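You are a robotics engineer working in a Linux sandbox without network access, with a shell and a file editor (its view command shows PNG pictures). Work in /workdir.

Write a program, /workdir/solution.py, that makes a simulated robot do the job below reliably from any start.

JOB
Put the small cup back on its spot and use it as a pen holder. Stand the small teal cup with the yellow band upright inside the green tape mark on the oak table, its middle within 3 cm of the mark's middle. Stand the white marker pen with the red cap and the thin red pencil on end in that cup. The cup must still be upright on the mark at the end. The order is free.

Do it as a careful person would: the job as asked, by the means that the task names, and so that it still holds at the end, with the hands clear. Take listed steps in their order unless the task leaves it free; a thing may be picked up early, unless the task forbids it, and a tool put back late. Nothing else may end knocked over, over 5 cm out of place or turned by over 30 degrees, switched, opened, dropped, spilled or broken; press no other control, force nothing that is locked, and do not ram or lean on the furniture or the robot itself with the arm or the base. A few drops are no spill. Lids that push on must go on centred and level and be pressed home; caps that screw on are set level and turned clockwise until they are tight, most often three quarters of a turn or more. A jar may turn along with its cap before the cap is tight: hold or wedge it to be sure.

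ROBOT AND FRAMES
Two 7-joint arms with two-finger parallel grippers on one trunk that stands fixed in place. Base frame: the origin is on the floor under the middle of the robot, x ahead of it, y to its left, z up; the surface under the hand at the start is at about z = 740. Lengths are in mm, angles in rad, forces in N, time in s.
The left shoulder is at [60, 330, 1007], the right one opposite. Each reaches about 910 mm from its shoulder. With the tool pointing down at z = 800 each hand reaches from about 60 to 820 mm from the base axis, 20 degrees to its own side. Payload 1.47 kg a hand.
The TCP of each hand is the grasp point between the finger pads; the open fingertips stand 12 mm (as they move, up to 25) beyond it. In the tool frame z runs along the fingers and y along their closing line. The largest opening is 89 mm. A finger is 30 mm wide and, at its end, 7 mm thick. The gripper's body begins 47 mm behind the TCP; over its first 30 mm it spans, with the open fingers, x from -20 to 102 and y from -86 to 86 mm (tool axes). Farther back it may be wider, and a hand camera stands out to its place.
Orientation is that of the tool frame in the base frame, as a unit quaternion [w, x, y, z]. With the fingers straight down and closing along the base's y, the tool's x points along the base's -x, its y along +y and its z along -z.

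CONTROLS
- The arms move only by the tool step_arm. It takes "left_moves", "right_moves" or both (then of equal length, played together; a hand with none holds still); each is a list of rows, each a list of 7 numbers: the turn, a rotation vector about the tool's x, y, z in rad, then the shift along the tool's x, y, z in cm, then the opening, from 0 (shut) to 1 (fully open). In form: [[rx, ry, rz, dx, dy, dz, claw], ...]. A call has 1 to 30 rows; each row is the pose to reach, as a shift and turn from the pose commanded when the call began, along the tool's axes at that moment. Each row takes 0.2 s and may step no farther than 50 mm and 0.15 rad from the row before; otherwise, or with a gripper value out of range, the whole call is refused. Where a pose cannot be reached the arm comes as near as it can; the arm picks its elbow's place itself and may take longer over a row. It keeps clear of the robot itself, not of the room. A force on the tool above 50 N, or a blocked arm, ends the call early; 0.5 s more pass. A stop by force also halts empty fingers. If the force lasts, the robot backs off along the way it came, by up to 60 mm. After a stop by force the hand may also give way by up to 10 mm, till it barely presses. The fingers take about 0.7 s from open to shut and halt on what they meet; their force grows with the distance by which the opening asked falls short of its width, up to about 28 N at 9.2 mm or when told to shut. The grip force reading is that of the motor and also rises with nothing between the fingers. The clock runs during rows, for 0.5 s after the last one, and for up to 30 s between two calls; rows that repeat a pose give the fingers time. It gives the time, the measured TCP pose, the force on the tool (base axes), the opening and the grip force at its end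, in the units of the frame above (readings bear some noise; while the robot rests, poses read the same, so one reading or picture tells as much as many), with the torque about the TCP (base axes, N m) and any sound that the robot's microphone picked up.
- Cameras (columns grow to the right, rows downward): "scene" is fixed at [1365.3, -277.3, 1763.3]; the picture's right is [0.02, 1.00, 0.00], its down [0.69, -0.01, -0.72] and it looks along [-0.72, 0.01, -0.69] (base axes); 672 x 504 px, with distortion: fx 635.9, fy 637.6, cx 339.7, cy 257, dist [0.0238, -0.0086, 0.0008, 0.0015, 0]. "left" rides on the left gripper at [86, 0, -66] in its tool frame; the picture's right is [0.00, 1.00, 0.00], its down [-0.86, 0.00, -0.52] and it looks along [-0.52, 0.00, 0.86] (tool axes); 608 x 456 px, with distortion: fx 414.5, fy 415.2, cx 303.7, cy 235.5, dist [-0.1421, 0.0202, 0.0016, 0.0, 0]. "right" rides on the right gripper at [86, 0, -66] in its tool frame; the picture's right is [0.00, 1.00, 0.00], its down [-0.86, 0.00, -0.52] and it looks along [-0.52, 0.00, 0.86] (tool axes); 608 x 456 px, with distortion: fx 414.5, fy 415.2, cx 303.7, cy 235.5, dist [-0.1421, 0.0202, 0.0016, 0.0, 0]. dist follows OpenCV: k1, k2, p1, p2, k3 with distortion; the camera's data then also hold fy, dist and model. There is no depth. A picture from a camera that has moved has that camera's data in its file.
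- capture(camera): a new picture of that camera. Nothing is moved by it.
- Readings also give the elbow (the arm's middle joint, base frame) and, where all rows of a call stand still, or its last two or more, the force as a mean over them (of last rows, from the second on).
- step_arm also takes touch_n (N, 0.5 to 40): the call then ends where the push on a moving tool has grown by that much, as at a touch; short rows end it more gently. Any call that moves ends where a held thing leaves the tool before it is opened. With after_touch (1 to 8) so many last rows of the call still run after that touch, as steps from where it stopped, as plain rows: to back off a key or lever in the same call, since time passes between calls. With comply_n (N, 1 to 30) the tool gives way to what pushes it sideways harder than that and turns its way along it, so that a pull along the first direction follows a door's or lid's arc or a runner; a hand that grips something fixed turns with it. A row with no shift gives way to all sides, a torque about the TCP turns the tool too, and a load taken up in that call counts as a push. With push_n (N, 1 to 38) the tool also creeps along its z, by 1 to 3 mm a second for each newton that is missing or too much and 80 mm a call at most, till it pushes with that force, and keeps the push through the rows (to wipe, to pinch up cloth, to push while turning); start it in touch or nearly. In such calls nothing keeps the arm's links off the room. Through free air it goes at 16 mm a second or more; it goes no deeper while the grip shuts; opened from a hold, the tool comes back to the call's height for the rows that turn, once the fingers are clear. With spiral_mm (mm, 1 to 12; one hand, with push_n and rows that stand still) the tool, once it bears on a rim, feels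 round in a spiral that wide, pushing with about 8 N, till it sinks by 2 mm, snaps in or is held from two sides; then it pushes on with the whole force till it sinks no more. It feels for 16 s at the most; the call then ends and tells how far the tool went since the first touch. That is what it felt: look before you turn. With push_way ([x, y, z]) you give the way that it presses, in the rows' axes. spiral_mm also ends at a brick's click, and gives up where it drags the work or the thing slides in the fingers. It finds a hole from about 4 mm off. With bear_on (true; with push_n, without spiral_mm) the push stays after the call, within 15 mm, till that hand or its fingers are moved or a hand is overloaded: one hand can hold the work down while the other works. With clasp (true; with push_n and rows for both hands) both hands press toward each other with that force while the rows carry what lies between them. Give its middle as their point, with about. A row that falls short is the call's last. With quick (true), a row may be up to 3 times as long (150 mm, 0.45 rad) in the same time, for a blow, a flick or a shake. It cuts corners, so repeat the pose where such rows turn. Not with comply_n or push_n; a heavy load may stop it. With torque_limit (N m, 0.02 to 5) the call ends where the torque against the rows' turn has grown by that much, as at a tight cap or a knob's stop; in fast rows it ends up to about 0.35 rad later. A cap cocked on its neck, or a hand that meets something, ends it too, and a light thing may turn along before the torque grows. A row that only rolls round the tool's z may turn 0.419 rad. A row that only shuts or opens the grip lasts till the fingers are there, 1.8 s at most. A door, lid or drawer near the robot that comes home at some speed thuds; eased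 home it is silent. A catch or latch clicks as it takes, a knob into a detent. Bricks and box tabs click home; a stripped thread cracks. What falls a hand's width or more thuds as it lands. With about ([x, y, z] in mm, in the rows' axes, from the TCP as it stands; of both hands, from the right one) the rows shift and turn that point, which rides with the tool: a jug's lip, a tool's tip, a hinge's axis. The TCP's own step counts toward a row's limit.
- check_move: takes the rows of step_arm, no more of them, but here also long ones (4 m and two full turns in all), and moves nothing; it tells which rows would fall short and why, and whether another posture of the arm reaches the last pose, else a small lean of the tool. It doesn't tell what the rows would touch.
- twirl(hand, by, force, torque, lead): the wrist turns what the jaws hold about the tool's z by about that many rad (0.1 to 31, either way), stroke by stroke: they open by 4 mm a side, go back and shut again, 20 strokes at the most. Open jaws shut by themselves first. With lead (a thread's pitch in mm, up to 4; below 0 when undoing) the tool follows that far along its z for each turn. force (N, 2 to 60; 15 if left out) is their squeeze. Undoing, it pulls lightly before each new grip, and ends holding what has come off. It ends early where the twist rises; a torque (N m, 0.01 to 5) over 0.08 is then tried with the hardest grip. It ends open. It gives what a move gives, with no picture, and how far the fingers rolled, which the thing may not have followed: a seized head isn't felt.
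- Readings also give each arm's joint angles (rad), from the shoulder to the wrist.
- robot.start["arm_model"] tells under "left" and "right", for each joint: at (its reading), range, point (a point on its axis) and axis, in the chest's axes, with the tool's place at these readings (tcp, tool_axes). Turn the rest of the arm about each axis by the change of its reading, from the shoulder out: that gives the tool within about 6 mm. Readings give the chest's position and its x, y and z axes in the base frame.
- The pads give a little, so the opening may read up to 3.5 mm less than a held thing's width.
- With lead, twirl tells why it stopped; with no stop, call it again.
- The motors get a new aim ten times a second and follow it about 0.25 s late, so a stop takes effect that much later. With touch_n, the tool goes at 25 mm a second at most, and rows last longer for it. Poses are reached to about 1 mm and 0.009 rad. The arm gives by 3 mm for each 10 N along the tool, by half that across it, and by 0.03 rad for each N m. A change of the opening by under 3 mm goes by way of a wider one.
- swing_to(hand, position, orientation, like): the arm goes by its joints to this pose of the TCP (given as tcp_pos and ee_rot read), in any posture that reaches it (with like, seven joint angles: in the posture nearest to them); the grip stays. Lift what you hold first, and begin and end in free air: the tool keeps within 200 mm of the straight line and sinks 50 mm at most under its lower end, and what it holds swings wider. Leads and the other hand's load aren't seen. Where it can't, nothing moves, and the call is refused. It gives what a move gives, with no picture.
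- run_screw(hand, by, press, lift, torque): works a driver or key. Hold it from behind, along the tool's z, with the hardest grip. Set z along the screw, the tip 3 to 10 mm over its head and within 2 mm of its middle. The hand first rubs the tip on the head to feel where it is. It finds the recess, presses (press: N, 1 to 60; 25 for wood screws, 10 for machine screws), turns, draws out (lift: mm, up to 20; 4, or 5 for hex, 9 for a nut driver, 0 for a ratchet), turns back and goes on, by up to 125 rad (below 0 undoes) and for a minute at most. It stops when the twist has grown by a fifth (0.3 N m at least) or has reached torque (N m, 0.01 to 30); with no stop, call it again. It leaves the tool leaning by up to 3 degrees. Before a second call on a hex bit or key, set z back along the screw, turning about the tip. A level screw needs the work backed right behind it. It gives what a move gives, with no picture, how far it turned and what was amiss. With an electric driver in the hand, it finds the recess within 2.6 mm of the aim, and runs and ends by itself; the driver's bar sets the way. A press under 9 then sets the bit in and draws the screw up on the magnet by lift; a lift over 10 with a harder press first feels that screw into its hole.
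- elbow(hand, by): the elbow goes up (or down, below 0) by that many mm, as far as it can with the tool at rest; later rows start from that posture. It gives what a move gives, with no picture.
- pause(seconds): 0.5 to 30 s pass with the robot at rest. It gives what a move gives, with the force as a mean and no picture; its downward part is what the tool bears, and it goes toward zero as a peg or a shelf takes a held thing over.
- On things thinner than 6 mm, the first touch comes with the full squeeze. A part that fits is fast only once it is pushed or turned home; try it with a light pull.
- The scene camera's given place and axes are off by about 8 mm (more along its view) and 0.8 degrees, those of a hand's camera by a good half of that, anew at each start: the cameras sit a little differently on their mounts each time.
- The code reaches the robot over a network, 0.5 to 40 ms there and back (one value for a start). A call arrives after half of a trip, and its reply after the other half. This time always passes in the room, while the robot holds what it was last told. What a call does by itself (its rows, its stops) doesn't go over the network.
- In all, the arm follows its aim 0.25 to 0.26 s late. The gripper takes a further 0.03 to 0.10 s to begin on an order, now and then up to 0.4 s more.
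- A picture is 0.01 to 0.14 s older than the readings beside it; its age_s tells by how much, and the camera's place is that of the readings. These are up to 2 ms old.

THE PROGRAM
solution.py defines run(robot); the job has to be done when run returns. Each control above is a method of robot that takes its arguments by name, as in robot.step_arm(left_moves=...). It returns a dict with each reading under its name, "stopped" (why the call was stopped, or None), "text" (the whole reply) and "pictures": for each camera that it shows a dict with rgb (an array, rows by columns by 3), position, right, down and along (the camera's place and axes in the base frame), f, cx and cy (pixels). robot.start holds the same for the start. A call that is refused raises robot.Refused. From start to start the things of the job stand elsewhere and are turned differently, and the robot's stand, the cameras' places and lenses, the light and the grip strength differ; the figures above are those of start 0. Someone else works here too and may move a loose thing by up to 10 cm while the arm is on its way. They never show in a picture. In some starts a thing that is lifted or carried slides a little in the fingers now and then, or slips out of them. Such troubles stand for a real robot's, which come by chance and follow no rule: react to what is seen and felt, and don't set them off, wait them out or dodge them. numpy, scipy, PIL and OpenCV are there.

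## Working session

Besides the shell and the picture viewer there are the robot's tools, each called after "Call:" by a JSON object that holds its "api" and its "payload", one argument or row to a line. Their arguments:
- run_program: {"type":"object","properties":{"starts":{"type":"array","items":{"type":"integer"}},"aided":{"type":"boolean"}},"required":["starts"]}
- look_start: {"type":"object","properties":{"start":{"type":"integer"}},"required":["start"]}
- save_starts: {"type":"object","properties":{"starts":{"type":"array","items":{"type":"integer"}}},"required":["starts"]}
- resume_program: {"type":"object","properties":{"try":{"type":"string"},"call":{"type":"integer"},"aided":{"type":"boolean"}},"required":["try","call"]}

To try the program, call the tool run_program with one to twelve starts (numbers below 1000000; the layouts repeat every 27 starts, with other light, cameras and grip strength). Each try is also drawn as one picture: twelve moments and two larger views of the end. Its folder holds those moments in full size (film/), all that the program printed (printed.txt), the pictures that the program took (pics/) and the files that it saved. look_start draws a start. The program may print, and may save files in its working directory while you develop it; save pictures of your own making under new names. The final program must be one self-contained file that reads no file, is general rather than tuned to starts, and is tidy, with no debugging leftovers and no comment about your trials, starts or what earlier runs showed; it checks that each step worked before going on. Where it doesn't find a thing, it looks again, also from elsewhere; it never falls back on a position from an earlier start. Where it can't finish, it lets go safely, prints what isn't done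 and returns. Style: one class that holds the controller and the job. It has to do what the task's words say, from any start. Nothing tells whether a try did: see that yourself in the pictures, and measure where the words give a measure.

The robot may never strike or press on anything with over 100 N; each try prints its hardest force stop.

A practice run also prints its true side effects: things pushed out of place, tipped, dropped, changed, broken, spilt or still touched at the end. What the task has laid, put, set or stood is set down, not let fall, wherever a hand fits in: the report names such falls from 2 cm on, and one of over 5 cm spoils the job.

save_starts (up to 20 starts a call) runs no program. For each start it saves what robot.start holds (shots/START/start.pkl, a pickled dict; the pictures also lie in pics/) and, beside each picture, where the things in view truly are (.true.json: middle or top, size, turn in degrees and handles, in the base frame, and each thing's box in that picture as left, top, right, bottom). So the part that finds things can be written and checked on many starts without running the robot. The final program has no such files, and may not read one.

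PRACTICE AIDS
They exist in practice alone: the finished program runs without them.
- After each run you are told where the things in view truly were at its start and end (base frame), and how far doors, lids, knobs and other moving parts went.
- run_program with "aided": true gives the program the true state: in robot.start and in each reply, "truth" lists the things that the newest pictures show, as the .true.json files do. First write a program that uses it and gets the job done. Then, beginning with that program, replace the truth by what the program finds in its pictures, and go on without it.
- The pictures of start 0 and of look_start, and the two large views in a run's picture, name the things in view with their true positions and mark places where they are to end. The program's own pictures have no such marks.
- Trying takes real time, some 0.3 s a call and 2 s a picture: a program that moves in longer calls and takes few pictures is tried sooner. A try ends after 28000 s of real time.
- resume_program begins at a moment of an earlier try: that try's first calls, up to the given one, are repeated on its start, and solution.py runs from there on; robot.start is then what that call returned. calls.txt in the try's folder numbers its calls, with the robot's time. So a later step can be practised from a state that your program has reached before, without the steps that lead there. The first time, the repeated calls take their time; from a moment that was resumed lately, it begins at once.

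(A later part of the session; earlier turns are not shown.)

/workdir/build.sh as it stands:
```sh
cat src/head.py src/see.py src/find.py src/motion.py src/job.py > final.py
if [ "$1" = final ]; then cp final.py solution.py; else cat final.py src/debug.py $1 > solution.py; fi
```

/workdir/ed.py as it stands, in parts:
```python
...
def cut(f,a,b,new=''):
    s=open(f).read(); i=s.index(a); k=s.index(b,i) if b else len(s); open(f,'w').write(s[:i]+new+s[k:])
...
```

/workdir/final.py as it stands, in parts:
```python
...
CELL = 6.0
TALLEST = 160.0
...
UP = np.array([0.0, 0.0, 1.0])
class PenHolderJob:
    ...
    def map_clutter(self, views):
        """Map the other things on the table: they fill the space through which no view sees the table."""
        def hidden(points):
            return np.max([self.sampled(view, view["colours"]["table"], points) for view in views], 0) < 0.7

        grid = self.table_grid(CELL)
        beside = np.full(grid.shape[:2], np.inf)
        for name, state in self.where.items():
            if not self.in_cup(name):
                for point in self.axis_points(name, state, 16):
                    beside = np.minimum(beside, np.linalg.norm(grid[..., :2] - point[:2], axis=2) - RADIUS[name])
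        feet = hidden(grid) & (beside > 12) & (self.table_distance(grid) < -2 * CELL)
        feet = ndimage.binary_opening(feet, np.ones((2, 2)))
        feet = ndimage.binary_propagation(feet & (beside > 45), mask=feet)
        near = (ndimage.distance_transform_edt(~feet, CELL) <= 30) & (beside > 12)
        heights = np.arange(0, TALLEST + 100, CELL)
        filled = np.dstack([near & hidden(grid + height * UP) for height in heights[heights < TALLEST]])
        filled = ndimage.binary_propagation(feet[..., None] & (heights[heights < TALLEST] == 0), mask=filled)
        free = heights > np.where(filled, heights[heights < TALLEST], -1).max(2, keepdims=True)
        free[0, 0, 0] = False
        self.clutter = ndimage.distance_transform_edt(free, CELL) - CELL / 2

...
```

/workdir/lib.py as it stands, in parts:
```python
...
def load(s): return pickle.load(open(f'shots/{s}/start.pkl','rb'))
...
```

```bash
cd /workdir && sed -n 700,1072p final.py
```

```text
        ends = goals[goal]
        ends[:, 3] = starts[pick, 3] + turn
        cost = pick_costs[pick] + goal_costs[goal] + 0.3 * np.abs(turn)
        wrists = self.backed_off(self.frames(ends) @ grips[pick], 247.0)[:, :2, 3]
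        cost[(np.abs(turn) > 4.4) | (np.linalg.norm(wrists - self.model[hand]["point"][0][:2], axis=1) > 725)] = np.inf

        def tried(rows, lifts, steps):
            ways = self.routes(name, starts[pick[rows]], ends[rows], lifts, entry, steps)
            passed, keeps = self.rehearse(hand, joints[pick[rows]], self.frames(ways) @ grips[pick[rows], None])
            return ways, passed, np.where(keeps, cost[rows], np.inf)

        load, gap = self.load_of(name), self.gap_for(name)
        rows = np.argsort(cost)[:max(1, min(3000, np.isfinite(cost).sum()))]
        _, passed, rough = tried(rows, 40.0, 7)
        rough += self.strain(hand, passed[:, [-3, -1]], gap, load).max(1)
        rows = rows[np.argsort(rough)[:60]]
        rows, lifts = np.repeat(rows, len(LIFTS)), np.tile(LIFTS, len(rows))
        ways, passed, total = tried(rows, lifts, 24)
        total += self.strain(hand, passed[:, 1:], gap, load).max(1) + lifts / 60
        total += self.strain_from_rest(hand, passed[:, -3])
        total += 3 * self.shortage(self.load_room(name, ways[:, 2:-2]).min(1), 2, 18)
        best = np.argmin(total)
        return (total[best], pick[rows[best]], ways[best]) if np.isfinite(total[best]) else None

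    def plan(self, name, target):
        """The hand, the thing's state, the grip and the hovering posture that best bring it to a target."""
        plans = []
        for hand in HANDS:
            picks = self.picks(name, hand)
            carry = picks and self.plan_carry(name, hand, picks, target)
            if carry:
                plans.append((carry[0], hand, *(part[carry[1]] for part in picks[:3])))
        return min(plans, key=lambda plan: plan[0])[1:] if plans else None

    def target_mark(self, name):
        """A target is: the states in which a thing may end, their costs, and the height to come down from."""
        goals = self.combinations(*self.mark, TABLE, np.radians(np.arange(-180, 180, 20)), 0, 0)
        return goals, self.shortage(self.load_room(name, goals), 0, 10), LIFTS[0]

    def target_cup(self, name):
        """For each heading, the place on the cup's floor with most room for a pen that leans a little."""
        cup, entry, spread = self.where["cup"], LENGTH["cup"] + 22, np.arange(-21, 22, 3)
        headings = np.radians(np.arange(-180, 180, 15))
        goals = self.combinations(cup[0] + spread, cup[1] + spread, TABLE + CUP_FLOOR, headings, 0, 0.14)
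        line = self.placed(self.frames(goals), np.linspace(0, LENGTH["cup"], 8)[:, None] * UP)
        room = CUP_BORE - np.linalg.norm(line[..., :2] - cup[:2], axis=2).max(1)
        for pen in PENS:
            if pen != name and self.in_cup(pen):
                fall = line[:, :1] + np.linspace(0, entry, 16)[:, None] * UP
                swept = np.concatenate([self.axis_points(name, goals, 24), fall], 1)
                apart = self.cylinder_distance(swept, *self.axis_points(pen, self.where[pen], 2), RADIUS[pen])
                room = np.minimum(room, apart.min(1))
        room = room.reshape(-1, len(headings)) - RADIUS[name]
        best = room.argmax(0) * len(headings) + np.arange(len(headings))
        return goals[best], 12 * self.shortage(room.max(0), -6, 12) + self.variety(len(best)), entry

    def target_aside(self, name):
        """Free places between the arms, away from the mark."""
        lying = name != "cup"
        goals = self.combinations(np.arange(380, 700, 60), np.arange(-240, 241, 60), TABLE + lying * RADIUS[name],
                                  np.radians(np.arange(-180, 180, 45)), 0, lying * np.pi / 2)
        line = self.axis_points(name, goals, 5)
        room = np.min([self.load_room(name, goals), -self.table_distance(line).max(1) - RADIUS[name],
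                       np.linalg.norm(line[..., :2] - self.mark, axis=2).min(1) - 60], 0)
        costs = 4 * self.shortage(room, 20, 90) + np.linalg.norm(line[:, 2, :2] - (520, 0), axis=1) / 100
        best = np.argsort(costs)[:60]
        return goals[best], costs[best], LIFTS[0]

    # ------------------------------------------------------------------ moving

    def swing(self, hand, goal):
        """Take the empty hand to a posture by its joints, over a higher way if the direct one isn't clear."""
        start = self.joints(hand)
        if np.abs(goal - start).max() < 0.08:
            return
        ends = np.array([start, goal])
        poses = self.backed_off(self.forward(hand, ends)[0], 30)
        raised = [self.track(hand, ends, self.shifted(poses, height * UP), 8)[0] for height in (90, 180)]
        ways = []
        for first, last in itertools.product([[start]] + [[start, a] for a, _ in raised],
                                             [[goal]] + [[b, goal] for _, b in raised]):
            middle = (first[-1] + last[0]) / 2
            ways += [first + last] + [first + [middle + turn * np.eye(7)[0]] + last for turn in (0.25, -0.25, -0.45)]
        costs = []
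        for way in ways:
            passed = np.concatenate([np.linspace(a, b, 24) for a, b in zip(way, way[1:])])
            strains = self.strain(hand, passed[2:], self.opening[hand])
            costs.append(np.minimum(strains, 30).max() + np.isinf(strains).sum() + 0.7 * len(way))
        if min(costs) > 30 and np.isfinite(self.strain(hand, start, self.opening[hand])):
            raise RuntimeError(f"the {hand} arm has no clear way")
        way = ways[int(np.argmin(costs))]
        for a, b in zip(way, way[1:]):
            stops = np.linspace(a, b, 2 + int(np.abs(b - a)[:6].max() / 1.3))[1:]
            for joints, pose in zip(stops, self.forward(hand, stops)[0]):
                quaternion = np.roll(Rotation.from_matrix(pose[:3, :3]).as_quat(), 1)
                self.now = self.robot.swing_to(hand=hand, position=pose[:3, 3].tolist(),
                                               orientation=quaternion.tolist(), like=joints.tolist())
                self.aim[hand] = self.tool_pose(hand) if self.now["stopped"] else pose
                if self.now["stopped"]:
                    raise RuntimeError(self.now["stopped"])

    def move(self, hand, poses, speed=120.0, touch=None):
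        """Lead the tool through poses. With touch, stop at that force and tell whether it was met."""
        poses = np.array([self.aim[hand], *poses])
        turns = Rotation.from_matrix(poses[:, :3, :3])
        legs = np.maximum(np.linalg.norm(np.diff(poses[:, :3, 3], axis=0), axis=1) / (0.2 * speed),
                          (turns[:-1].inv() * turns[1:]).magnitude() / 0.1)
        marks = np.r_[0, np.cumsum(legs + 1e-6)]
        times = np.linspace(0, marks[-1], int(marks[-1]) + 2)[1:]
        path = np.tile(np.eye(4), (len(times), 1, 1))
        path[:, :3, :3] = Slerp(marks, turns)(times).as_matrix()
        path[:, :3, 3] = np.transpose([np.interp(times, marks, values) for values in poses[:, :3, 3].T])
        for part in np.array_split(path, (len(path) + 29) // 30):
            steps = np.linalg.inv(self.aim[hand]) @ part
            rows = np.c_[Rotation.from_matrix(steps[:, :3, :3]).as_rotvec(), steps[:, :3, 3] / 10,
                         np.full(len(part), self.opening[hand] / WIDE)]
            self.now = self.robot.step_arm(**{f"{hand}_moves": rows.tolist()}, **({"touch_n": touch} if touch else {}))
            reached = self.tool_pose(hand)
            short = np.linalg.norm((reached - part[-1])[:3] * [150, 150, 150, 1]) > 12
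            self.aim[hand] = reached if short or self.now["stopped"] else part[-1]
            if self.held and not self.grips_it(hand, self.held[0]):
                name, self.held = self.held[0], None
                raise RuntimeError(f"the {name} has left the fingers")
            if touch and "force" in (self.now["stopped"] or ""):
                return True
            if self.now["stopped"] or short:
                raise RuntimeError(self.now["stopped"] or f"the {hand} hand fell short of its way")
        return False

    def set_fingers(self, hand, gap, rows=1):
        gaps = np.linspace(self.now[f"{hand}_finger_gap"], gap, rows + 1)[1:].clip(0, WIDE)
        self.opening[hand] = gap
        self.now = self.robot.step_arm(**{f"{hand}_moves": [[0.0] * 6 + [float(g / WIDE)] for g in (*gaps, gap)]})

    def grips_it(self, hand, name):
        return 1.5 * RADIUS[name] - 4 < self.now[f"{hand}_finger_gap"] < 2 * RADIUS[name] + 8 + 30 * self.stretch

    # ----------------------------------------------------------------- looking

    def go_to_rest(self, turns=0.0):
        for hand in sorted(HANDS, key=lambda hand: self.aim[hand][2, 3]):
            self.swing(hand, REST + turns)
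            if self.opening[hand] < WIDE:
                self.set_fingers(hand, WIDE)

    def find_all(self, views):
        self.where = {}
        self.find_mark(views)
        for name in BANDS:
            self.find(name, views)

    def survey(self):
        """Find the mark, the cup and the pens, from more places while any is missing, and map the rest."""
        self.go_to_rest(NEAR_LOOK)
        views = self.look(*HANDS)
        self.go_to_rest()
        views += self.look(*CAMERAS)
        if self.mark is None:
            first = [self.view_of(camera, picture) for camera, picture in self.robot.start["pictures"].items()]
            self.calibrate(first + views)
            self.find_table(first + views)
        self.find_all(views)
        for turns in FURTHER_LOOKS:
            if self.mark is None or len(self.where) < len(BANDS):
                self.go_to_rest(turns)
                views += self.look(*HANDS)
                self.find_all(views)
        self.map_clutter(views)
        self.go_to_rest()

    def look_closely(self, name, hand):
        if not self.follow(name, self.look(hand, "scene")):
            raise RuntimeError(f"the {name} is no longer where it was")

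    def look_at_load(self):
        """With a pen held over the cup, see that both are where they are thought to be."""
        views, cup = self.look(*CAMERAS), self.where["cup"]
        self.follow_held(views)
        if self.follow("cup", views):
            return
        if self.find("cup", views):
            for pen in filter(self.in_cup, PENS):
                self.where[pen][:2] += self.where["cup"][:2] - cup[:2]
                self.find(pen, views)
        # The hand may hide the cup; it is gone only where the table shows in its place.
        if not self.stands("cup") or self.likeness("cup", views, self.frames([self.where["cup"]]))[0] < -SEEN["cup"]:
            raise RuntimeError("the cup no longer stands where it did")

    # ------------------------------------------------------- taking and putting

    def take(self, name, hand, stance, grip, hover):
        """Come down on a thing, looking at it on the way, and grip it."""
        def tool():
            return self.frames(self.where[name]) @ grip

        self.where[name] = stance
        self.swing(hand, hover)
        self.look_closely(name, hand)
        self.opening[hand] = self.gap_for(name)
        near = 56.0 if name == "cup" else 25.0
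        if self.move(hand, [self.backed_off(tool(), near)], speed=80, touch=4 if self.leeway else None):
            raise RuntimeError(f"the hand met something on its way to the {name}")
        self.look_closely(name, hand)
        if name == "cup":
            self.move(hand, [self.backed_off(tool(), near)])
            if self.move(hand, [tool()], speed=25, touch=4):
                raise RuntimeError("the fingers met something on their way round the cup")
        else:
            growth = -tool()[2, 2] * (self.finger_reach(2 * RADIUS[name]) - self.finger_reach(self.gap_for(name)))
            if self.feel_down(hand, tool(), 20, 5, 5 + growth, touch=3) > 4.5 + 30 * abs(stance[4]):
                raise RuntimeError(f"the fingers met something above the table at the {name}")
            self.move(hand, [self.shifted(self.aim[hand], (growth + 0.7) * UP)])
        self.set_fingers(hand, 2 * RADIUS[name] + 9, rows=3)
        self.set_fingers(hand, 0.0)
        if not self.grips_it(hand, name):
            raise RuntimeError(f"the fingers missed the {name}")
        made = np.linalg.inv(self.frames(self.where[name])) @ self.aim[hand]
        made[1, 3] = grip[1, 3]  # the fingers centre what they grip
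        self.held = (name, hand, made)

    def feel_down(self, hand, goal, above, slow, below, touch):
        """From above a tool pose go down, at last slowly, to a touch; tells how far above the pose that was."""
        self.move(hand, [self.shifted(goal, above * UP)], speed=60)
        if not self.move(hand, [self.shifted(goal, slow * UP)], speed=25, touch=touch):
            self.move(hand, [self.shifted(goal, -below * UP)], speed=7, touch=touch)
        return self.aim[hand][2, 3] - goal[2, 3]

    def held_state(self):
        _, hand, grip = self.held
        return self.state_of(self.aim[hand] @ np.linalg.inv(grip))

    def carry(self, target):
        """Carry the held thing to above the target, until a look shows it there; gives its state to be."""
        name, hand, _ = self.held
        for _ in range(5):
            grip = self.held[2]
            pick = self.held_state()[None], grip[None], self.joints(hand)[None], np.zeros(1)
            plan = self.plan_carry(name, hand, pick, target(name))
            if not plan:
                raise RuntimeError(f"there is no clear way for the {name}")
            route = plan[2]
            self.move(hand, self.frames(route[1:-2]) @ grip, speed=110)
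            if target != self.target_cup:
                return route[-1]
            cup = self.where["cup"][:3]
            self.look_at_load()
            shift = self.where["cup"][:3] - cup
            if np.linalg.norm(shift) < 8 and np.linalg.norm(self.held_state()[:3] - route[-3, :3]) < 10:
                return route[-1] + np.r_[shift, 0, 0, 0]
        raise RuntimeError(f"the {name} doesn't stay above the cup")

    def put(self, target):
        """Set the held thing down at the target, coming anew if it bears on something too early."""
        name, hand, _ = self.held
        for tolerance in (16, 26, 36, 46) if target == self.target_cup else (46,):
            goal = self.carry(target)
            above, height = self.aim[hand], self.held_state()[2] - goal[2]
            if self.feel_down(hand, self.frames(goal) @ self.held[2], height, 12, 14, touch=2) < tolerance:
                return self.let_go()
            self.setbacks += 1
            self.move(hand, [above], speed=60)
        raise RuntimeError(f"the {name} doesn't go all the way down")

    def let_go(self):
        name, hand, _ = self.held
        motion = self.frames(self.held_state()) @ np.linalg.inv(self.frames(self.where[name]))
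        for part in self.load_of(name):
            self.where[part] = self.state_of(motion @ self.frames(self.where[part]))
        self.stood |= set(filter(self.in_cup, [name]))
        self.held = None
        self.set_fingers(hand, self.gap_for(name), rows=5)
        clear = self.backed_off(self.aim[hand], 80) if name == "cup" else self.shifted(self.aim[hand], 75 * UP)
        self.move(hand, [clear], speed=80)

    def free_hand(self, hand):
        """Set down on the spot whatever is still between the fingers, open them and rise."""
        if not self.opening[hand]:
            gap = self.now[f"{hand}_finger_gap"]
            if gap > 1.0:
                self.move(hand, [self.shifted(self.aim[hand], (TABLE - self.aim[hand][2, 3]) * UP)], speed=25, touch=3)
            self.set_fingers(hand, min(gap + 30, WIDE), rows=3)
        if self.aim[hand][2, 3] < TABLE + 300:
            self.move(hand, [self.shifted(self.aim[hand], 70 * UP)], speed=80)

    # ----------------------------------------------------------------- the job

    def stands(self, name):
        return name in self.where and self.where[name][5] < 1

    def in_cup(self, name):
        return name in PENS and self.stands(name)

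    def is_done(self, name):
        if name in PENS:
            return self.in_cup(name)
        allowed = 20 if any(map(self.in_cup, PENS)) else 13
        return self.mark is not None and self.stands(name) and np.hypot(*self.where[name][:2] - self.mark) < allowed

    def apart(self, name, other):
        line, ends = self.axis_points(name, self.where[name], 12), self.axis_points(other, self.where[other], 2)
        return self.cylinder_distance(line, *ends, RADIUS[other]).min() - RADIUS[name]

    def blocks_mark(self, pen):
        """Whether the cup, once on its mark, would stand on a pen or keep the fingers from it."""
        if pen not in self.where or self.in_cup(pen):
            return False
        cup, self.where["cup"] = self.where["cup"], np.r_[self.mark, TABLE, 0, 0, 0]
        room = self.apart(pen, "cup")
        blocks = room < 12 or room < 80 and not any(self.picks(pen, hand) for hand in HANDS)
        self.where["cup"] = cup
        return blocks

    def bring(self, name, target):
        """Bring a thing to the target; where no hand can do that at once, set it or a close neighbour aside."""
        neighbours = [other for other in self.where
                      if other != name and not self.in_cup(other) and self.apart(other, name) < 80]
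        moves = [(name, target)] + [(thing, self.target_aside) for thing in (name, *neighbours)]
        # The map shows things somewhat larger than they are, so at need the hand feels its way nearer to them.
        options = [(*move, leeway, False) for leeway in (0.0, 14.0) for move in moves]
        for thing, target, self.leeway, self.stretch in options + [(name, self.target_aside, 14.0, True)]:
            plan = self.plan(thing, target(thing))
            if plan:
                self.take(thing, *plan)
                return self.put(target)
        raise RuntimeError(f"no hand can get at the {name}")

    def advance(self):
        """Look at the table and do the next step; tells whether nothing more can be done."""
        self.survey()
        if self.mark is None or "cup" not in self.where:
            return True
        if self.is_done("cup"):
            steps = [(pen, self.target_cup) for pen in PENS if pen in self.where and not self.is_done(pen)]
        else:
            steps = [(pen, self.target_aside) for pen in PENS if self.blocks_mark(pen)] + [("cup", self.target_mark)]
        if steps:
            self.bring(*steps[-1 if self.setbacks > 5 else 0])
        self.setbacks = 0
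        return not steps

    def attempt(self, action, *arguments):
        """Do an action; tells whether it went through, and its result."""
        try:
            return True, action(*arguments)
        except (RuntimeError, self.robot.Refused) as setback:
            print(f"Setback at {self.now['t']:.0f} s: {setback}")
            return False, None

    def recover(self):
        if self.held:
            self.attempt(self.put, self.target_aside)
        self.held = None
        for hand in HANDS:
            any(self.attempt(self.free_hand, hand)[0] for _ in range(3))

    def run(self):
        for _ in range(30):
            went_through, finished = self.attempt(self.advance)
            if not went_through:
                self.setbacks += 1
                self.recover()
            if finished or self.setbacks > 9:
                break
        self.attempt(self.go_to_rest)
        missing = [name for name in BANDS if not self.is_done(name)]
        for name in missing:
            print(f"Not done: the {name} wasn't seen standing {'in the cup' if name in PENS else 'on the mark'}.")
        if not missing:
            print("Done: the cup stands on its mark with the marker and the pencil in it.")


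def run(robot):
    PenHolderJob(robot).run()
```

```bash
cd /workdir && cat ed.py && awk 'length>120{print FILENAME": "FNR": "length}' src/head.py src/see.py src/find.py src/motion.py src/job.py; tail -c 200 src/head.py | cat -A | tail -5; head -3 src/see.py | cat -A; grep -n "heights" src/*.py | head -20; python -m pyflakes final.py 2>&1 | head; python -m pycodestyle --max-line-length=120 final.py 2>&1 | head
```

```text
def sub(f,a,b):
    s=open(f).read(); assert s.count(a)==1,(f,a,s.count(a)); open(f,'w').write(s.replace(a,b))
def cut(f,a,b,new=''):
    s=open(f).read(); i=s.index(a); k=s.index(b,i) if b else len(s); open(f,'w').write(s[:i]+new+s[k:])
H,F,Mo,J,Se='src/head.py','src/find.py','src/motion.py','src/job.py','src/see.py'
(np.maximum((offset ** 2).sum(-1) - along ** 2, 0)) - radius$
        inside = np.minimum(np.maximum(beyond, beside), 0)$
        return np.hypot(np.maximum(beyond, 0), np.maximum(beside, 0)) + inside$
$
$
    # ---------------------------------------------------------------- pictures$
$
src/find.py:47:        heights = np.arange(0, TALLEST + 100, CELL)
src/find.py:48:        filled = np.dstack([near & hidden(grid + height * UP) for height in heights[heights < TALLEST]])
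src/find.py:49:        filled = ndimage.binary_propagation(feet[..., None] & (heights[heights < TALLEST] == 0), mask=filled)
src/find.py:50:        free = heights > np.where(filled, heights[heights < TALLEST], -1).max(2, keepdims=True)
python3.13: No module named pyflakes
python3.13: No module named pycodestyle
```

```bash
cd /workdir && ls && ls runs 2>/dev/null | tail -5; python - <<'E'
import json,glob
zs=set()
for f in sorted(glob.glob('shots/*/pics/*scene*.true.json'))[:60]:
    d=json.load(open(f))
    if f.startswith('shots/0/'): print(json.dumps(d)[:1500])
E
```

```text
build.sh
calls.py
crop.py
data.py
dev_aided.py
ed.py
f1.txt
f2.txt
final.py
flow.py
inhand.py
kin.py
lib.py
mc.py
mk.py
mock.py
mont.py
pics
reach.py
runs
shots
solution.py
src
src_old
start0
summ.py
t1.py
t10.py
t11.py
t12.py
t13.py
t14.py
t15.py
t2.py
t3.py
t4.py
t5.py
t6.py
t7.py
t8.py
t9.py
tp.py
v
011_start25
011_start6
011_start7
011_start8
011_start9
{"time_s": 0.0, "things": [{"name": "small cup", "centre": [259.0, -185.0, 780.0], "size": [66.0, 66.0, 81.0], "yaw": -165.0, "tilt": 0, "foot_top_z": [740.0, 821.0], "box": [341, 212, 370, 256]}, {"name": "green tape mark", "top": [533.0, -445.0, 740.0], "size": [104.0, 90.0], "yaw": -90.0}, {"name": "marker pen", "centre": [488.0, -162.0, 749.0], "size": [135.0, 20.0, 18.0], "yaw": 168.0, "tilt": 0, "foot_top_z": [740.0, 758.0], "box": [362, 292, 380, 346]}, {"name": "pencil", "centre": [719.0, -267.0, 744.0], "size": [172.0, 8.0, 8.0], "yaw": 12.0, "tilt": 0, "foot_top_z": [740.0, 748.0], "box": [311, 378, 336, 460]}, {"name": "foam windscreen", "centre": [720.0, -117.0, 777.0], "size": [71.0, 71.0, 94.0], "yaw": -26.0, "tilt": 82, "foot_top_z": [735.0, 819.0], "box": [383, 379, 427, 434]}]}
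```

```bash
cd /workdir && python - <<'E'
from ed import *
s=open(H).read().rstrip('\n')+'\n'; open(H,'w').write(s)
cut(F,"        heights = np.arange(0, TALLEST + 100, CELL)\n","        free[0, 0, 0] = False",
"""        heights = np.arange(0, TALLEST, CELL)
        filled = np.dstack([near & hidden(grid + height * UP) for height in heights])
        filled = ndimage.binary_propagation(feet[..., None] & (heights == 0), mask=filled)
        free = np.arange(0, TALLEST + 100, CELL) > np.where(filled, heights, -1).max(2, keepdims=True)
""")
E
sh build.sh final; python - <<'E'
import ast,re
src=open('/workdir/final.py').read()
print([ (i+1,len(l)) for i,l in enumerate(src.split('\n')) if len(l)>120])
print([m.start() for m in re.finditer(r'\n\n\n    ',src)])
t=ast.parse(src)
defs=[n.name for n in ast.walk(t) if isinstance(n,ast.FunctionDef)]
for d in defs:
    if len(re.findall(r'\b'+d+r'\b',src))<2: print('unused',d)
for n in t.body:
    if isinstance(n,ast.Assign):
        d=n.targets[0].id
        if len(re.findall(r'\b'+d+r'\b',src))<2: print('unused',d)
# unused locals
for f in ast.walk(t):
    if isinstance(f,ast.FunctionDef):
        st={n.id for n in ast.walk(f) if isinstance(n,ast.Name) and isinstance(n.ctx,ast.Store)}
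        ld={n.id for n in ast.walk(f) if isinstance(n,ast.Name) and isinstance(n.ctx,ast.Load)}
        args={a.arg for a in f.args.args}
        u=(st|args)-ld-{'_'}
        if u: print(f.name,u)
E
```

```text
[]
[]
unused __init__
```

Call:
{"api": "run_program", "payload": {
  "starts": [134,116,114,121,122,112,115,117,119,123,124,126]
}}

```text
start 134: the program ran to its end; ended at 168 s after 120 calls; force stops 0; side effects: none; picture: runs/012_start134/film.png
truly, at the start (base frame, mm): small cup middle [713.0, -113.0, 780.0], turned -118.0 degrees; green tape mark top [617.0, 195.0, 740.0], turned 90.0 degrees; marker pen middle [590.0, 14.0, 749.0], turned 70.0 degrees; pencil middle [469.0, 198.0, 744.0], turned 144.0 degrees; black speaker middle [264.0, 169.0, 802.0], turned -38.0 degrees; blue wooden block middle [570.0, -650.0, 760.0], turned 87.0 degrees; cereal bowl middle [330.0, -720.0, 774.0], turned 90.0 degrees; yellow wooden block middle [520.0, -540.0, 760.0], turned 104.0 degrees; red tomato tub middle [310.0, -530.0, 780.0], turned 120.0 degrees; red wooden block middle [620.0, -570.0, 760.0], turned 70.0 degrees; green wooden block middle [630.0, -750.0, 760.0], turned 121.0 degrees; yellow corn tub middle [620.0, -870.0, 768.0], turned 120.0 degrees
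truly, at the end (base frame, mm): small cup middle [619.0, 192.0, 780.0], turned -39.0 degrees; green tape mark top [617.0, 195.0, 740.0], turned 90.0 degrees; marker pen middle [636.0, 195.0, 811.0], turned -178.0 degrees; pencil middle [634.0, 210.0, 818.0], turned 31.0 degrees
truly, parts that move: speaker volume up button slides from 0 (shut) to 2 (open) mm: -0 at the start, -0 to -0 on the way, -0 at the end; microphone mute button slides from 0 (shut) to 2 (open) mm: -0 at the start, -0 to -0 on the way, -0 at the end
Setback at 62 s: the marker is no longer where it was
Done: the cup stands on its mark with the marker and the pencil in it.

start 116: the program ran to its end; ended at 206 s after 143 calls; force stops 0; side effects: none; picture: runs/012_start116/film.png
truly, at the start (base frame, mm): small cup middle [883.0, -70.0, 780.0], turned -77.0 degrees; green tape mark top [617.0, 194.0, 740.0], turned 90.0 degrees; marker pen middle [637.0, -79.0, 749.0], turned -113.0 degrees; pencil middle [474.0, 148.0, 744.0], turned 82.0 degrees; black speaker middle [264.0, 169.0, 802.0], turned -38.0 degrees; microphone mute button middle [344.0, -90.0, 783.0], slid to -0.0 (shut 0.0, open 2.0); foam windscreen middle [430.0, -133.0, 777.0], turned 154.0 degrees; microphone middle [375.0, -106.0, 768.0], turned 154.0 degrees
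truly, at the end (base frame, mm): small cup middle [615.0, 193.0, 780.0], turned -16.0 degrees; green tape mark top [617.0, 194.0, 740.0], turned 90.0 degrees; marker pen middle [628.0, 205.0, 811.0], turned -150.0 degrees; pencil middle [638.0, 194.0, 817.0], turned -157.0 degrees
truly, parts that move: microphone mute button slides from 0 (shut) to 2 (open) mm: -0 at the start, -0 to -0 on the way, -0 at the end; speaker volume up button slides from 0 (shut) to 2 (open) mm: -0 at the start, -0 to -0 on the way, -0 at the end
Setback at 19 s: the cup is no longer where it was
Done: the cup stands on its mark with the marker and the pencil in it.

start 114: the program ran to its end; ended at 206 s after 150 calls; force stops 0; side effects: none; picture: runs/012_start114/film.png
truly, at the start (base frame, mm): small cup middle [647.0, -115.0, 780.0], turned -26.0 degrees; green tape mark top [617.0, 245.0, 740.0], turned 90.0 degrees; marker pen middle [783.0, -84.0, 749.0], turned 82.0 degrees; pencil middle [430.0, 271.0, 744.0], turned 66.0 degrees; black speaker middle [264.0, 219.0, 802.0], turned -38.0 degrees; cereal bowl middle [330.0, -670.0, 774.0], turned 90.0 degrees; blue wooden block middle [570.0, -600.0, 760.0], turned 87.0 degrees; green wooden block middle [630.0, -700.0, 760.0], turned 121.0 degrees; yellow wooden block middle [520.0, -490.0, 760.0], turned 104.0 degrees; microphone mute button middle [344.0, -40.0, 783.0], slid to -0.0 (shut 0.0, open 2.0); red wooden block middle [620.0, -520.0, 760.0], turned 70.0 degrees; red tomato tub middle [310.0, -480.0, 780.0], turned 120.0 degrees; yellow corn tub middle [620.0, -820.0, 768.0], turned 120.0 degrees; microphone middle [375.0, -55.0, 768.0], turned 154.0 degrees; foam windscreen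 middle [430.0, -83.0, 777.0], turned 154.0 degrees; grey tray middle [380.0, -930.0, 757.0], turned -180.0 degrees
truly, at the end (base frame, mm): small cup middle [616.0, 243.0, 780.0], turned 75.0 degrees; marker pen middle [625.0, 254.0, 810.0], turned -143.0 degrees; pencil middle [639.0, 244.0, 817.0], turned -150.0 degrees
truly, parts that move: microphone mute button slides from 0 (shut) to 2 (open) mm: -0 at the start, -0 to -0 on the way, -0 at the end; speaker volume up button slides from 0 (shut) to 2 (open) mm: -0 at the start, -0 to -0 on the way, -0 at the end; yellow pole clamp slides from -547 (shut) to 514 (open) mm: -0 at the start, -0 to -0 on the way, -0 at the end; clamp thumb screw turns from 0 (shut) to 180 (open) degrees: 0 at the start, 0 to 0 on the way, 0 at the end
Setback at 96 s: the marker is no longer where it was
Done: the cup stands on its mark with the marker and the pencil in it.

start 121: the program ran to its end; ended at 135 s after 98 calls; force stops 0; side effects: none; picture: runs/012_start121/film.png
truly, at the start (base frame, mm): small cup middle [612.0, -138.0, 780.0], turned -115.0 degrees; green tape mark top [617.0, 195.0, 740.0], turned 90.0 degrees; marker pen middle [784.0, -70.0, 749.0], turned -53.0 degrees; pencil middle [406.0, 58.0, 744.0], turned 52.0 degrees; black speaker middle [264.0, 169.0, 802.0], turned -38.0 degrees; microphone mute button middle [344.0, -90.0, 783.0], slid to -0.0 (shut 0.0, open 2.0); foam windscreen middle [430.0, -133.0, 777.0], turned 154.0 degrees; microphone middle [376.0, -105.0, 768.0], turned 154.0 degrees
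truly, at the end (base frame, mm): small cup middle [617.0, 194.0, 780.0], turned -100.0 degrees; marker pen middle [620.0, 206.0, 807.0], turned -133.0 degrees; pencil middle [639.0, 205.0, 819.0], turned 52.0 degrees
truly, parts that move: microphone mute button slides from 0 (shut) to 2 (open) mm: -0 at the start, -0 to -0 on the way, -0 at the end; speaker volume up button slides from 0 (shut) to 2 (open) mm: -0 at the start, -0 to -0 on the way, -0 at the end; yellow pole clamp slides from -547 (shut) to 514 (open) mm: -0 at the start, -0 to -0 on the way, -0 at the end; clamp thumb screw turns from 0 (shut) to 180 (open) degrees: 0 at the start, 0 to 0 on the way, 0 at the end
Done: the cup stands on its mark with the marker and the pencil in it.

start 122: the program ran to its end; ended at 223 s after 167 calls; force stops 0; side effects: none; picture: runs/012_start122/film.png
truly, at the start (base frame, mm): small cup middle [679.0, -141.0, 780.0], turned 122.0 degrees; green tape mark top [667.0, 194.0, 740.0], turned 90.0 degrees; marker pen middle [786.0, -137.0, 749.0], turned 80.0 degrees; pencil middle [491.0, 54.0, 744.0], turned 118.0 degrees; speaker volume up button middle [289.0, 137.0, 838.0], slid to -0.0 (shut 0.0, open 2.0); black speaker middle [314.0, 169.0, 802.0], turned -38.0 degrees; speaker volume down button middle [289.0, 137.0, 794.0], slid to -0.0 (shut 0.0, open 2.0); speaker power button middle [289.0, 137.0, 772.0], slid to -0.0 (shut 0.0, open 2.0); microphone mute button middle [394.0, -90.0, 783.0], slid to -0.0 (shut 0.0, open 2.0); microphone middle [425.0, -106.0, 768.0], turned 154.0 degrees; foam windscreen middle [480.0, -133.0, 777.0], turned 154.0 degrees
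truly, at the end (base frame, mm): small cup middle [675.0, 190.0, 780.0], turned 148.0 degrees; green tape mark top [667.0, 194.0, 740.0], turned 90.0 degrees; marker pen middle [680.0, 199.0, 807.0], turned 69.0 degrees; pencil middle [672.0, 215.0, 819.0], turned 68.0 degrees
truly, parts that move: speaker volume up button slides from 0 (shut) to 2 (open) mm: -0 at the start, -0 to -0 on the way, -0 at the end; speaker volume down button slides from 0 (shut) to 2 (open) mm: -0 at the start, -0 to -0 on the way, -0 at the end; speaker power button slides from 0 (shut) to 2 (open) mm: -0 at the start, -0 to -0 on the way, -0 at the end; microphone mute button slides from 0 (shut) to 2 (open) mm: -0 at the start, -0 to -0 on the way, -0 at the end; speaker play button slides from 0 (shut) to 2 (open) mm: -0 at the start, -0 to -0 on the way, -0 at the end
Setback at 23 s: the cup is no longer where it was
Setback at 91 s: the marker has left the fingers
Setback at 169 s: the pencil has left the fingers
Done: the cup stands on its mark with the marker and the pencil in it.

start 112: the program ran to its end; ended at 202 s after 155 calls; force stops 0; side effects: none; picture: runs/012_start112/film.png
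truly, at the start (base frame, mm): small cup middle [579.0, 61.0, 780.0], turned 173.0 degrees; green tape mark top [617.0, 195.0, 740.0], turned 90.0 degrees; marker pen middle [785.0, -282.0, 749.0], turned 152.0 degrees; pencil middle [416.0, 16.0, 744.0], turned -27.0 degrees; microphone mute button middle [344.0, -90.0, 783.0], slid to -0.0 (shut 0.0, open 2.0); black speaker middle [264.0, 169.0, 802.0], turned -38.0 degrees; foam windscreen middle [430.0, -133.0, 777.0], turned 154.0 degrees; microphone middle [376.0, -105.0, 768.0], turned 154.0 degrees
truly, at the end (base frame, mm): small cup middle [616.0, 191.0, 780.0], turned -167.0 degrees; green tape mark top [617.0, 195.0, 740.0], turned 90.0 degrees; marker pen middle [627.0, 204.0, 811.0], turned 55.0 degrees; pencil middle [619.0, 216.0, 819.0], turned 56.0 degrees
truly, parts that move: microphone mute button slides from 0 (shut) to 2 (open) mm: -0 at the start, -0 to -0 on the way, -0 at the end; speaker volume up button slides from 0 (shut) to 2 (open) mm: -0 at the start, -0 to -0 on the way, -0 at the end
Setback at 67 s: the marker has left the fingers
Setback at 102 s: the marker has left the fingers
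Done: the cup stands on its mark with the marker and the pencil in it.

start 115: the program ran to its end; ended at 164 s after 121 calls; force stops 0; side effects: none; picture: runs/012_start115/film.png
truly, at the start (base frame, mm): small cup middle [582.0, -298.0, 780.0], turned -74.0 degrees; green tape mark top [583.0, -394.0, 740.0], turned -90.0 degrees; marker pen middle [306.0, -188.0, 749.0], turned -59.0 degrees; pencil middle [730.0, -266.0, 744.0], turned -69.0 degrees
truly, at the end (base frame, mm): small cup middle [584.0, -392.0, 780.0], turned -74.0 degrees; green tape mark top [583.0, -394.0, 740.0], turned -90.0 degrees; marker pen middle [594.0, -406.0, 811.0], turned -44.0 degrees; pencil middle [582.0, -415.0, 817.0], turned 109.0 degrees
truly, parts that move: microphone mute button slides from 0 (shut) to 2 (open) mm: -0 at the start, -0 to -0 on the way, -0 at the end; yellow pole clamp slides from -547 (shut) to 514 (open) mm: -0 at the start, -0 to -0 on the way, -0 at the end; clamp thumb screw turns from 0 (shut) to 180 (open) degrees: 0 at the start, 0 to 0 on the way, 0 at the end
Setback at 104 s: the pencil is no longer where it was
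Done: the cup stands on its mark with the marker and the pencil in it.

start 117: the program ran to its end; ended at 175 s after 133 calls; force stops 0; side effects: none; picture: runs/012_start117/film.png
truly, at the start (base frame, mm): small cup middle [596.0, 269.0, 780.0], turned 164.0 degrees; green tape mark top [617.0, 195.0, 740.0], turned 90.0 degrees; marker pen middle [737.0, -239.0, 749.0], turned -24.0 degrees; pencil middle [386.0, 69.0, 744.0], turned -59.0 degrees; black speaker middle [264.0, 169.0, 802.0], turned -38.0 degrees; foam windscreen middle [430.0, -133.0, 777.0], turned 154.0 degrees; microphone mute button middle [344.0, -90.0, 783.0], slid to -0.0 (shut 0.0, open 2.0); microphone middle [376.0, -105.0, 768.0], turned 154.0 degrees
truly, at the end (base frame, mm): small cup middle [615.0, 192.0, 780.0], turned -175.0 degrees; green tape mark top [617.0, 195.0, 740.0], turned 90.0 degrees; marker pen middle [615.0, 209.0, 811.0], turned -90.0 degrees; pencil middle [632.0, 209.0, 819.0], turned 71.0 degrees
truly, parts that move: microphone mute button slides from 0 (shut) to 2 (open) mm: -0 at the start, -0 to -0 on the way, -0 at the end; yellow pole clamp slides from -547 (shut) to 514 (open) mm: -0 at the start, -0 to -0 on the way, -0 at the end; speaker volume down button slides from 0 (shut) to 2 (open) mm: -0 at the start, -0 to -0 on the way, -0 at the end; speaker power button slides from 0 (shut) to 2 (open) mm: -0 at the start, -0 to -0 on the way, -0 at the end; speaker volume up button slides from 0 (shut) to 2 (open) mm: -0 at the start, -0 to -0 on the way, -0 at the end
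Setback at 70 s: the marker has left the fingers
Done: the cup stands on its mark with the marker and the pencil in it.

start 119: the program ran to its end; ended at 198 s after 153 calls; force stops 0; side effects: none; picture: runs/012_start119/film.png
truly, at the start (base frame, mm): small cup middle [625.0, 82.0, 780.0], turned -32.0 degrees; green tape mark top [617.0, 245.0, 740.0], turned 90.0 degrees; marker pen middle [711.0, -251.0, 749.0], turned 6.0 degrees; pencil middle [669.0, -67.0, 744.0], turned -77.0 degrees; foam windscreen middle [430.0, -83.0, 777.0], turned 154.0 degrees; speaker volume up button middle [239.0, 187.0, 838.0], slid to -0.0 (shut 0.0, open 2.0); microphone middle [375.0, -55.0, 768.0], turned 154.0 degrees; microphone mute button middle [344.0, -40.0, 783.0], slid to -0.0 (shut 0.0, open 2.0); black speaker middle [264.0, 219.0, 802.0], turned -38.0 degrees; red tomato tub middle [310.0, -480.0, 780.0], turned 120.0 degrees; yellow wooden block middle [520.0, -490.0, 760.0], turned 104.0 degrees
truly, at the end (base frame, mm): small cup middle [617.0, 244.0, 780.0], turned -12.0 degrees; green tape mark top [617.0, 245.0, 740.0], turned 90.0 degrees; marker pen middle [621.0, 260.0, 811.0], turned -104.0 degrees; pencil middle [608.0, 259.0, 827.0], turned -131.0 degrees
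truly, parts that move: speaker volume up button slides from 0 (shut) to 2 (open) mm: -0 at the start, -0 to -0 on the way, -0 at the end; microphone mute button slides from 0 (shut) to 2 (open) mm: -0 at the start, -0 to -0 on the way, -0 at the end; yellow pole clamp slides from -547 (shut) to 514 (open) mm: -0 at the start, -0 to -0 on the way, -0 at the end
Setback at 72 s: the marker has left the fingers
Setback at 94 s: the marker is no longer where it was
Done: the cup stands on its mark with the marker and the pencil in it.

start 123: the program ran to its end; ended at 284 s after 224 calls; force stops 0; side effects: none; picture: runs/012_start123/film.png
truly, at the start (base frame, mm): small cup middle [673.0, 172.0, 780.0], turned 48.0 degrees; green tape mark top [617.0, 194.0, 740.0], turned 90.0 degrees; marker pen middle [754.0, -69.0, 749.0], turned -154.0 degrees; pencil middle [430.0, 133.0, 744.0], turned 140.0 degrees; foam windscreen middle [430.0, -133.0, 777.0], turned 154.0 degrees; microphone mute button middle [344.0, -90.0, 783.0], slid to -0.0 (shut 0.0, open 2.0); microphone middle [375.0, -106.0, 768.0], turned 154.0 degrees; black speaker middle [264.0, 169.0, 802.0], turned -38.0 degrees
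truly, at the end (base frame, mm): small cup middle [609.0, 197.0, 780.0], turned 48.0 degrees; green tape mark top [617.0, 194.0, 740.0], turned 90.0 degrees; marker pen middle [612.0, 214.0, 811.0], turned 88.0 degrees; pencil middle [598.0, 218.0, 818.0], turned 95.0 degrees
truly, parts that move: microphone mute button slides from 0 (shut) to 2 (open) mm: -0 at the start, -0 to -0 on the way, -0 at the end; speaker volume up button slides from 0 (shut) to 2 (open) mm: -0 at the start, -0 to -0 on the way, -0 at the end; yellow pole clamp slides from -547 (shut) to 514 (open) mm: -0 at the start, -0 to -0 on the way, -0 at the end; speaker power button slides from 0 (shut) to 2 (open) mm: -0 at the start, -0 to -0 on the way, -0 at the end
Setback at 58 s: the marker is no longer where it was
Setback at 91 s: the marker has left the fingers
Setback at 122 s: the marker has left the fingers
Setback at 196 s: the pencil has left the fingers
Setback at 227 s: the pencil has left the fingers
Done: the cup stands on its mark with the marker and the pencil in it.

start 124: the program ran to its end; ended at 138 s after 101 calls; force stops 0; side effects: none; picture: runs/012_start124/film.png
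truly, at the start (base frame, mm): small cup middle [595.0, 286.0, 780.0], turned 97.0 degrees; green tape mark top [617.0, 195.0, 740.0], turned 90.0 degrees; marker pen middle [635.0, -238.0, 749.0], turned -110.0 degrees; pencil middle [430.0, 197.0, 744.0], turned 115.0 degrees; microphone mute button middle [344.0, -90.0, 783.0], slid to -0.0 (shut 0.0, open 2.0); microphone middle [376.0, -105.0, 768.0], turned 154.0 degrees; foam windscreen middle [430.0, -133.0, 777.0], turned 154.0 degrees; black speaker middle [264.0, 169.0, 802.0], turned -38.0 degrees
truly, at the end (base frame, mm): small cup middle [618.0, 189.0, 780.0], turned 97.0 degrees; green tape mark top [617.0, 195.0, 740.0], turned 90.0 degrees; marker pen middle [621.0, 205.0, 810.0], turned -92.0 degrees; pencil middle [640.0, 190.0, 817.0], turned -158.0 degrees
truly, parts that move: microphone mute button slides from 0 (shut) to 2 (open) mm: -0 at the start, -0 to -0 on the way, -0 at the end; speaker volume up button slides from 0 (shut) to 2 (open) mm: -0 at the start, -0 to -0 on the way, -0 at the end; speaker power button slides from 0 (shut) to 2 (open) mm: -0 at the start, -0 to -0 on the way, -0 at the end
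Done: the cup stands on its mark with the marker and the pencil in it.

start 126: the program ran to its end; ended at 141 s after 101 calls; force stops 0; side effects: none; picture: runs/012_start126/film.png
truly, at the start (base frame, mm): small cup middle [629.0, -89.0, 780.0], turned -136.0 degrees; green tape mark top [617.0, 194.0, 740.0], turned 90.0 degrees; marker pen middle [714.0, -88.0, 749.0], turned -97.0 degrees; pencil middle [476.0, 53.0, 744.0], turned -18.0 degrees; black speaker middle [264.0, 169.0, 802.0], turned -38.0 degrees; microphone mute button middle [344.0, -90.0, 783.0], slid to -0.0 (shut 0.0, open 2.0); foam windscreen middle [430.0, -133.0, 777.0], turned 154.0 degrees; microphone middle [375.0, -106.0, 768.0], turned 154.0 degrees
truly, at the end (base frame, mm): small cup middle [616.0, 190.0, 780.0], turned -136.0 degrees; green tape mark top [617.0, 194.0, 740.0], turned 90.0 degrees; marker pen middle [627.0, 203.0, 811.0], turned -138.0 degrees; pencil middle [639.0, 195.0, 817.0], turned -141.0 degrees
truly, parts that move: microphone mute button slides from 0 (shut) to 2 (open) mm: -0 at the start, -0 to -0 on the way, -0 at the end; speaker volume up button slides from 0 (shut) to 2 (open) mm: -0 at the start, -0 to -0 on the way, -0 at the end; speaker volume down button slides from 0 (shut) to 2 (open) mm: -0 at the start, -0 to -0 on the way, -0 at the end
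Done: the cup stands on its mark with the marker and the pencil in it.
```

View /workdir/runs/012_start123/film.png

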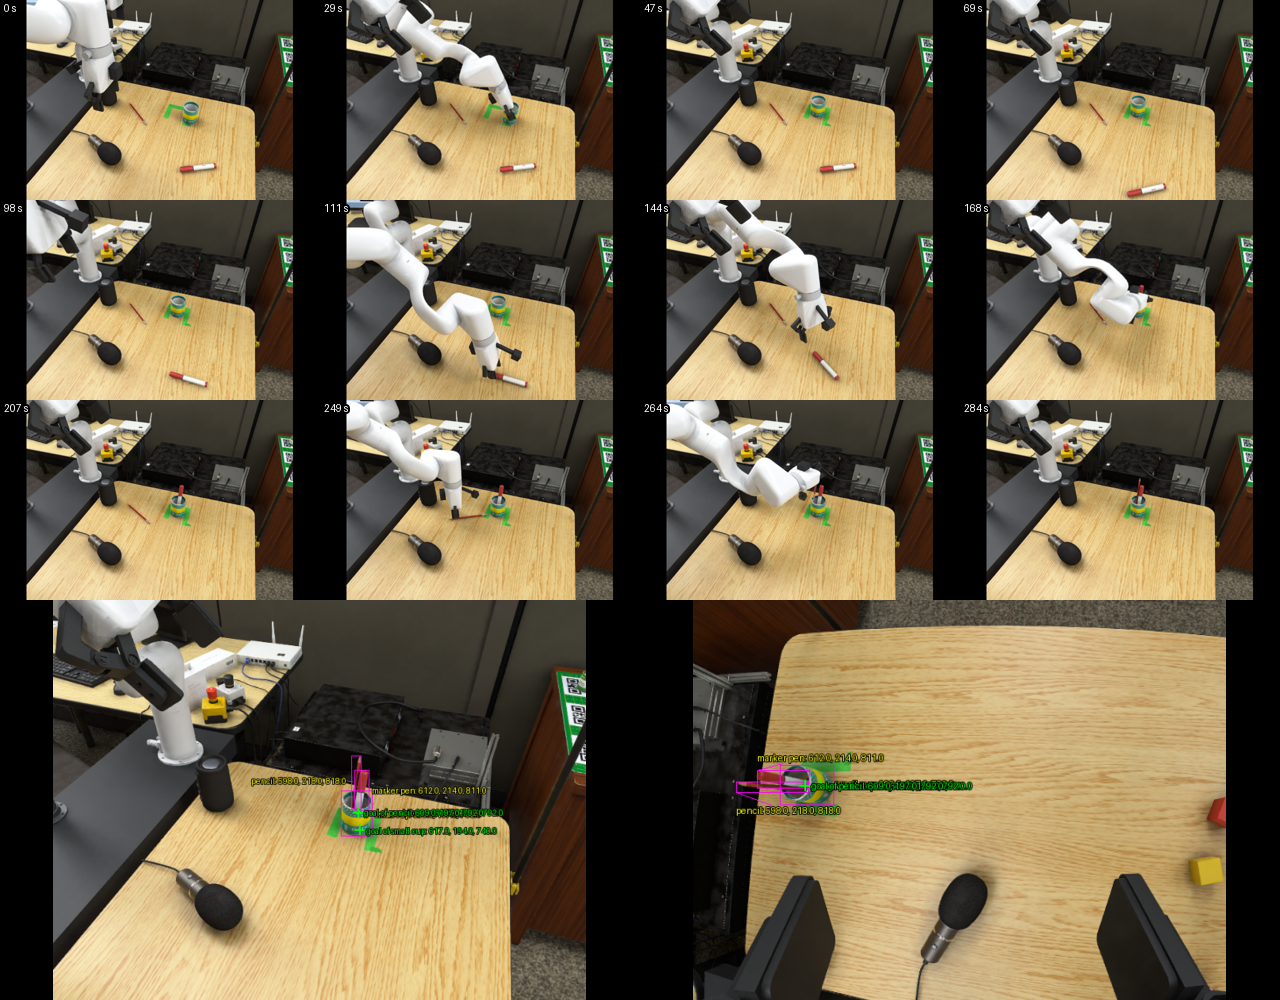

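View /workdir/runs/012_start122/film.png

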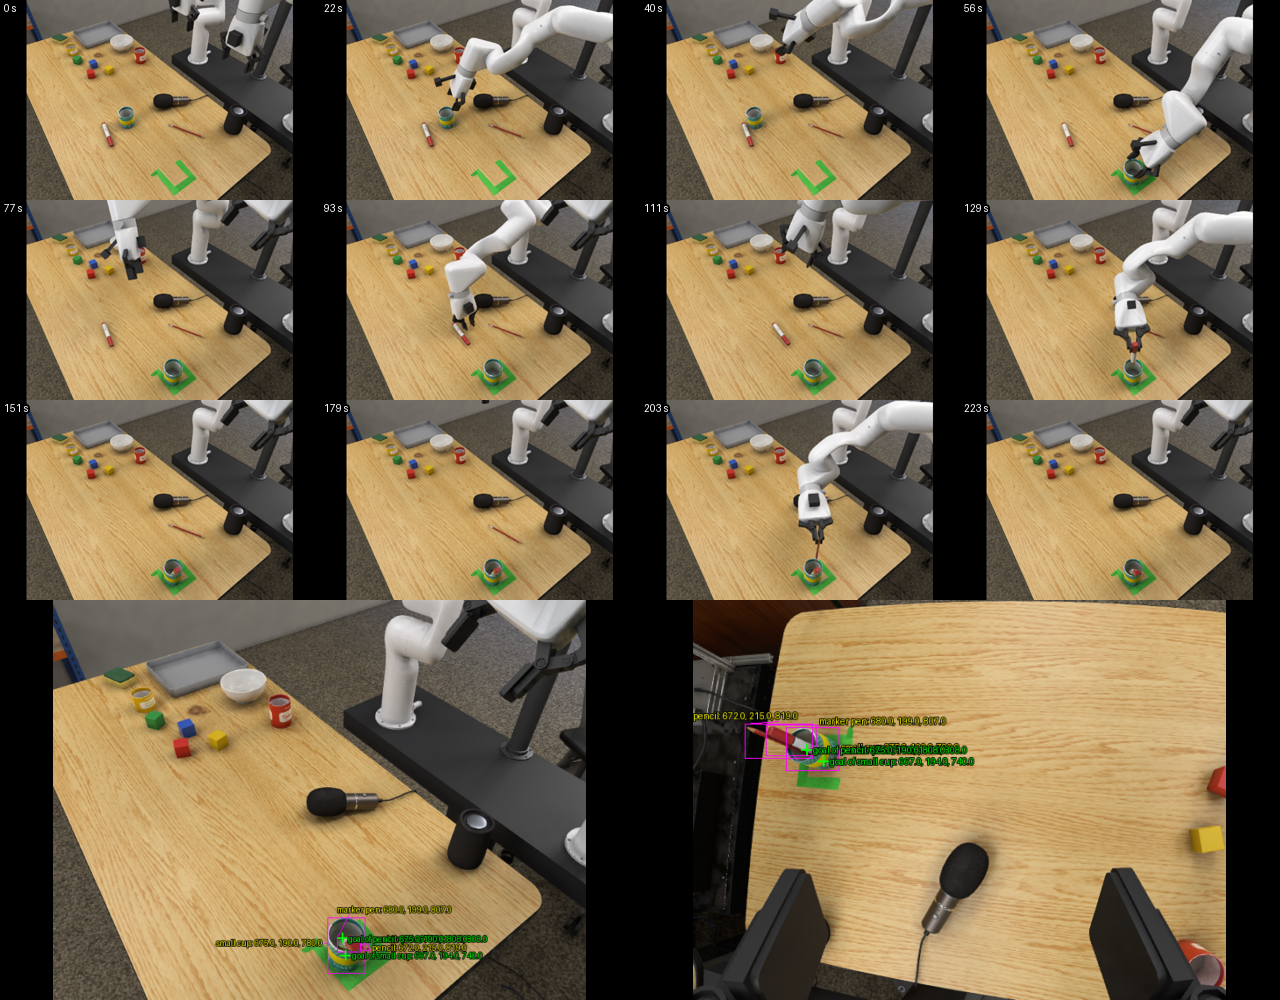

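```bash
cd /workdir && ls runs/012_start123 && grep -n -i -E "left|stop|thud|sound" runs/012_start123/calls.txt | grep -i -E "stop|thud|leav" | head -40; sed -n 60,80p runs/012_start123/calls.txt | cut -c1-250
```

```text
calls.txt
film
film.png
pics
printed.txt
solution.py
60 80.3 s step_arm
61 80.3 s capture
62 80.3 s capture
63 81.2 s step_arm
64 82.5 s step_arm
65 84.6 s step_arm
66 85.3 s step_arm
67 86.8 s step_arm
68 87.9 s step_arm
69 90.7 s step_arm
70 92.5 s step_arm
71 94.1 s step_arm
72 96.3 s swing_to
73 97.8 s step_arm
74 99.1 s swing_to
75 99.2 s capture
76 99.2 s capture
77 100.5 s swing_to
78 101.8 s swing_to
79 101.8 s capture
80 101.8 s capture
```

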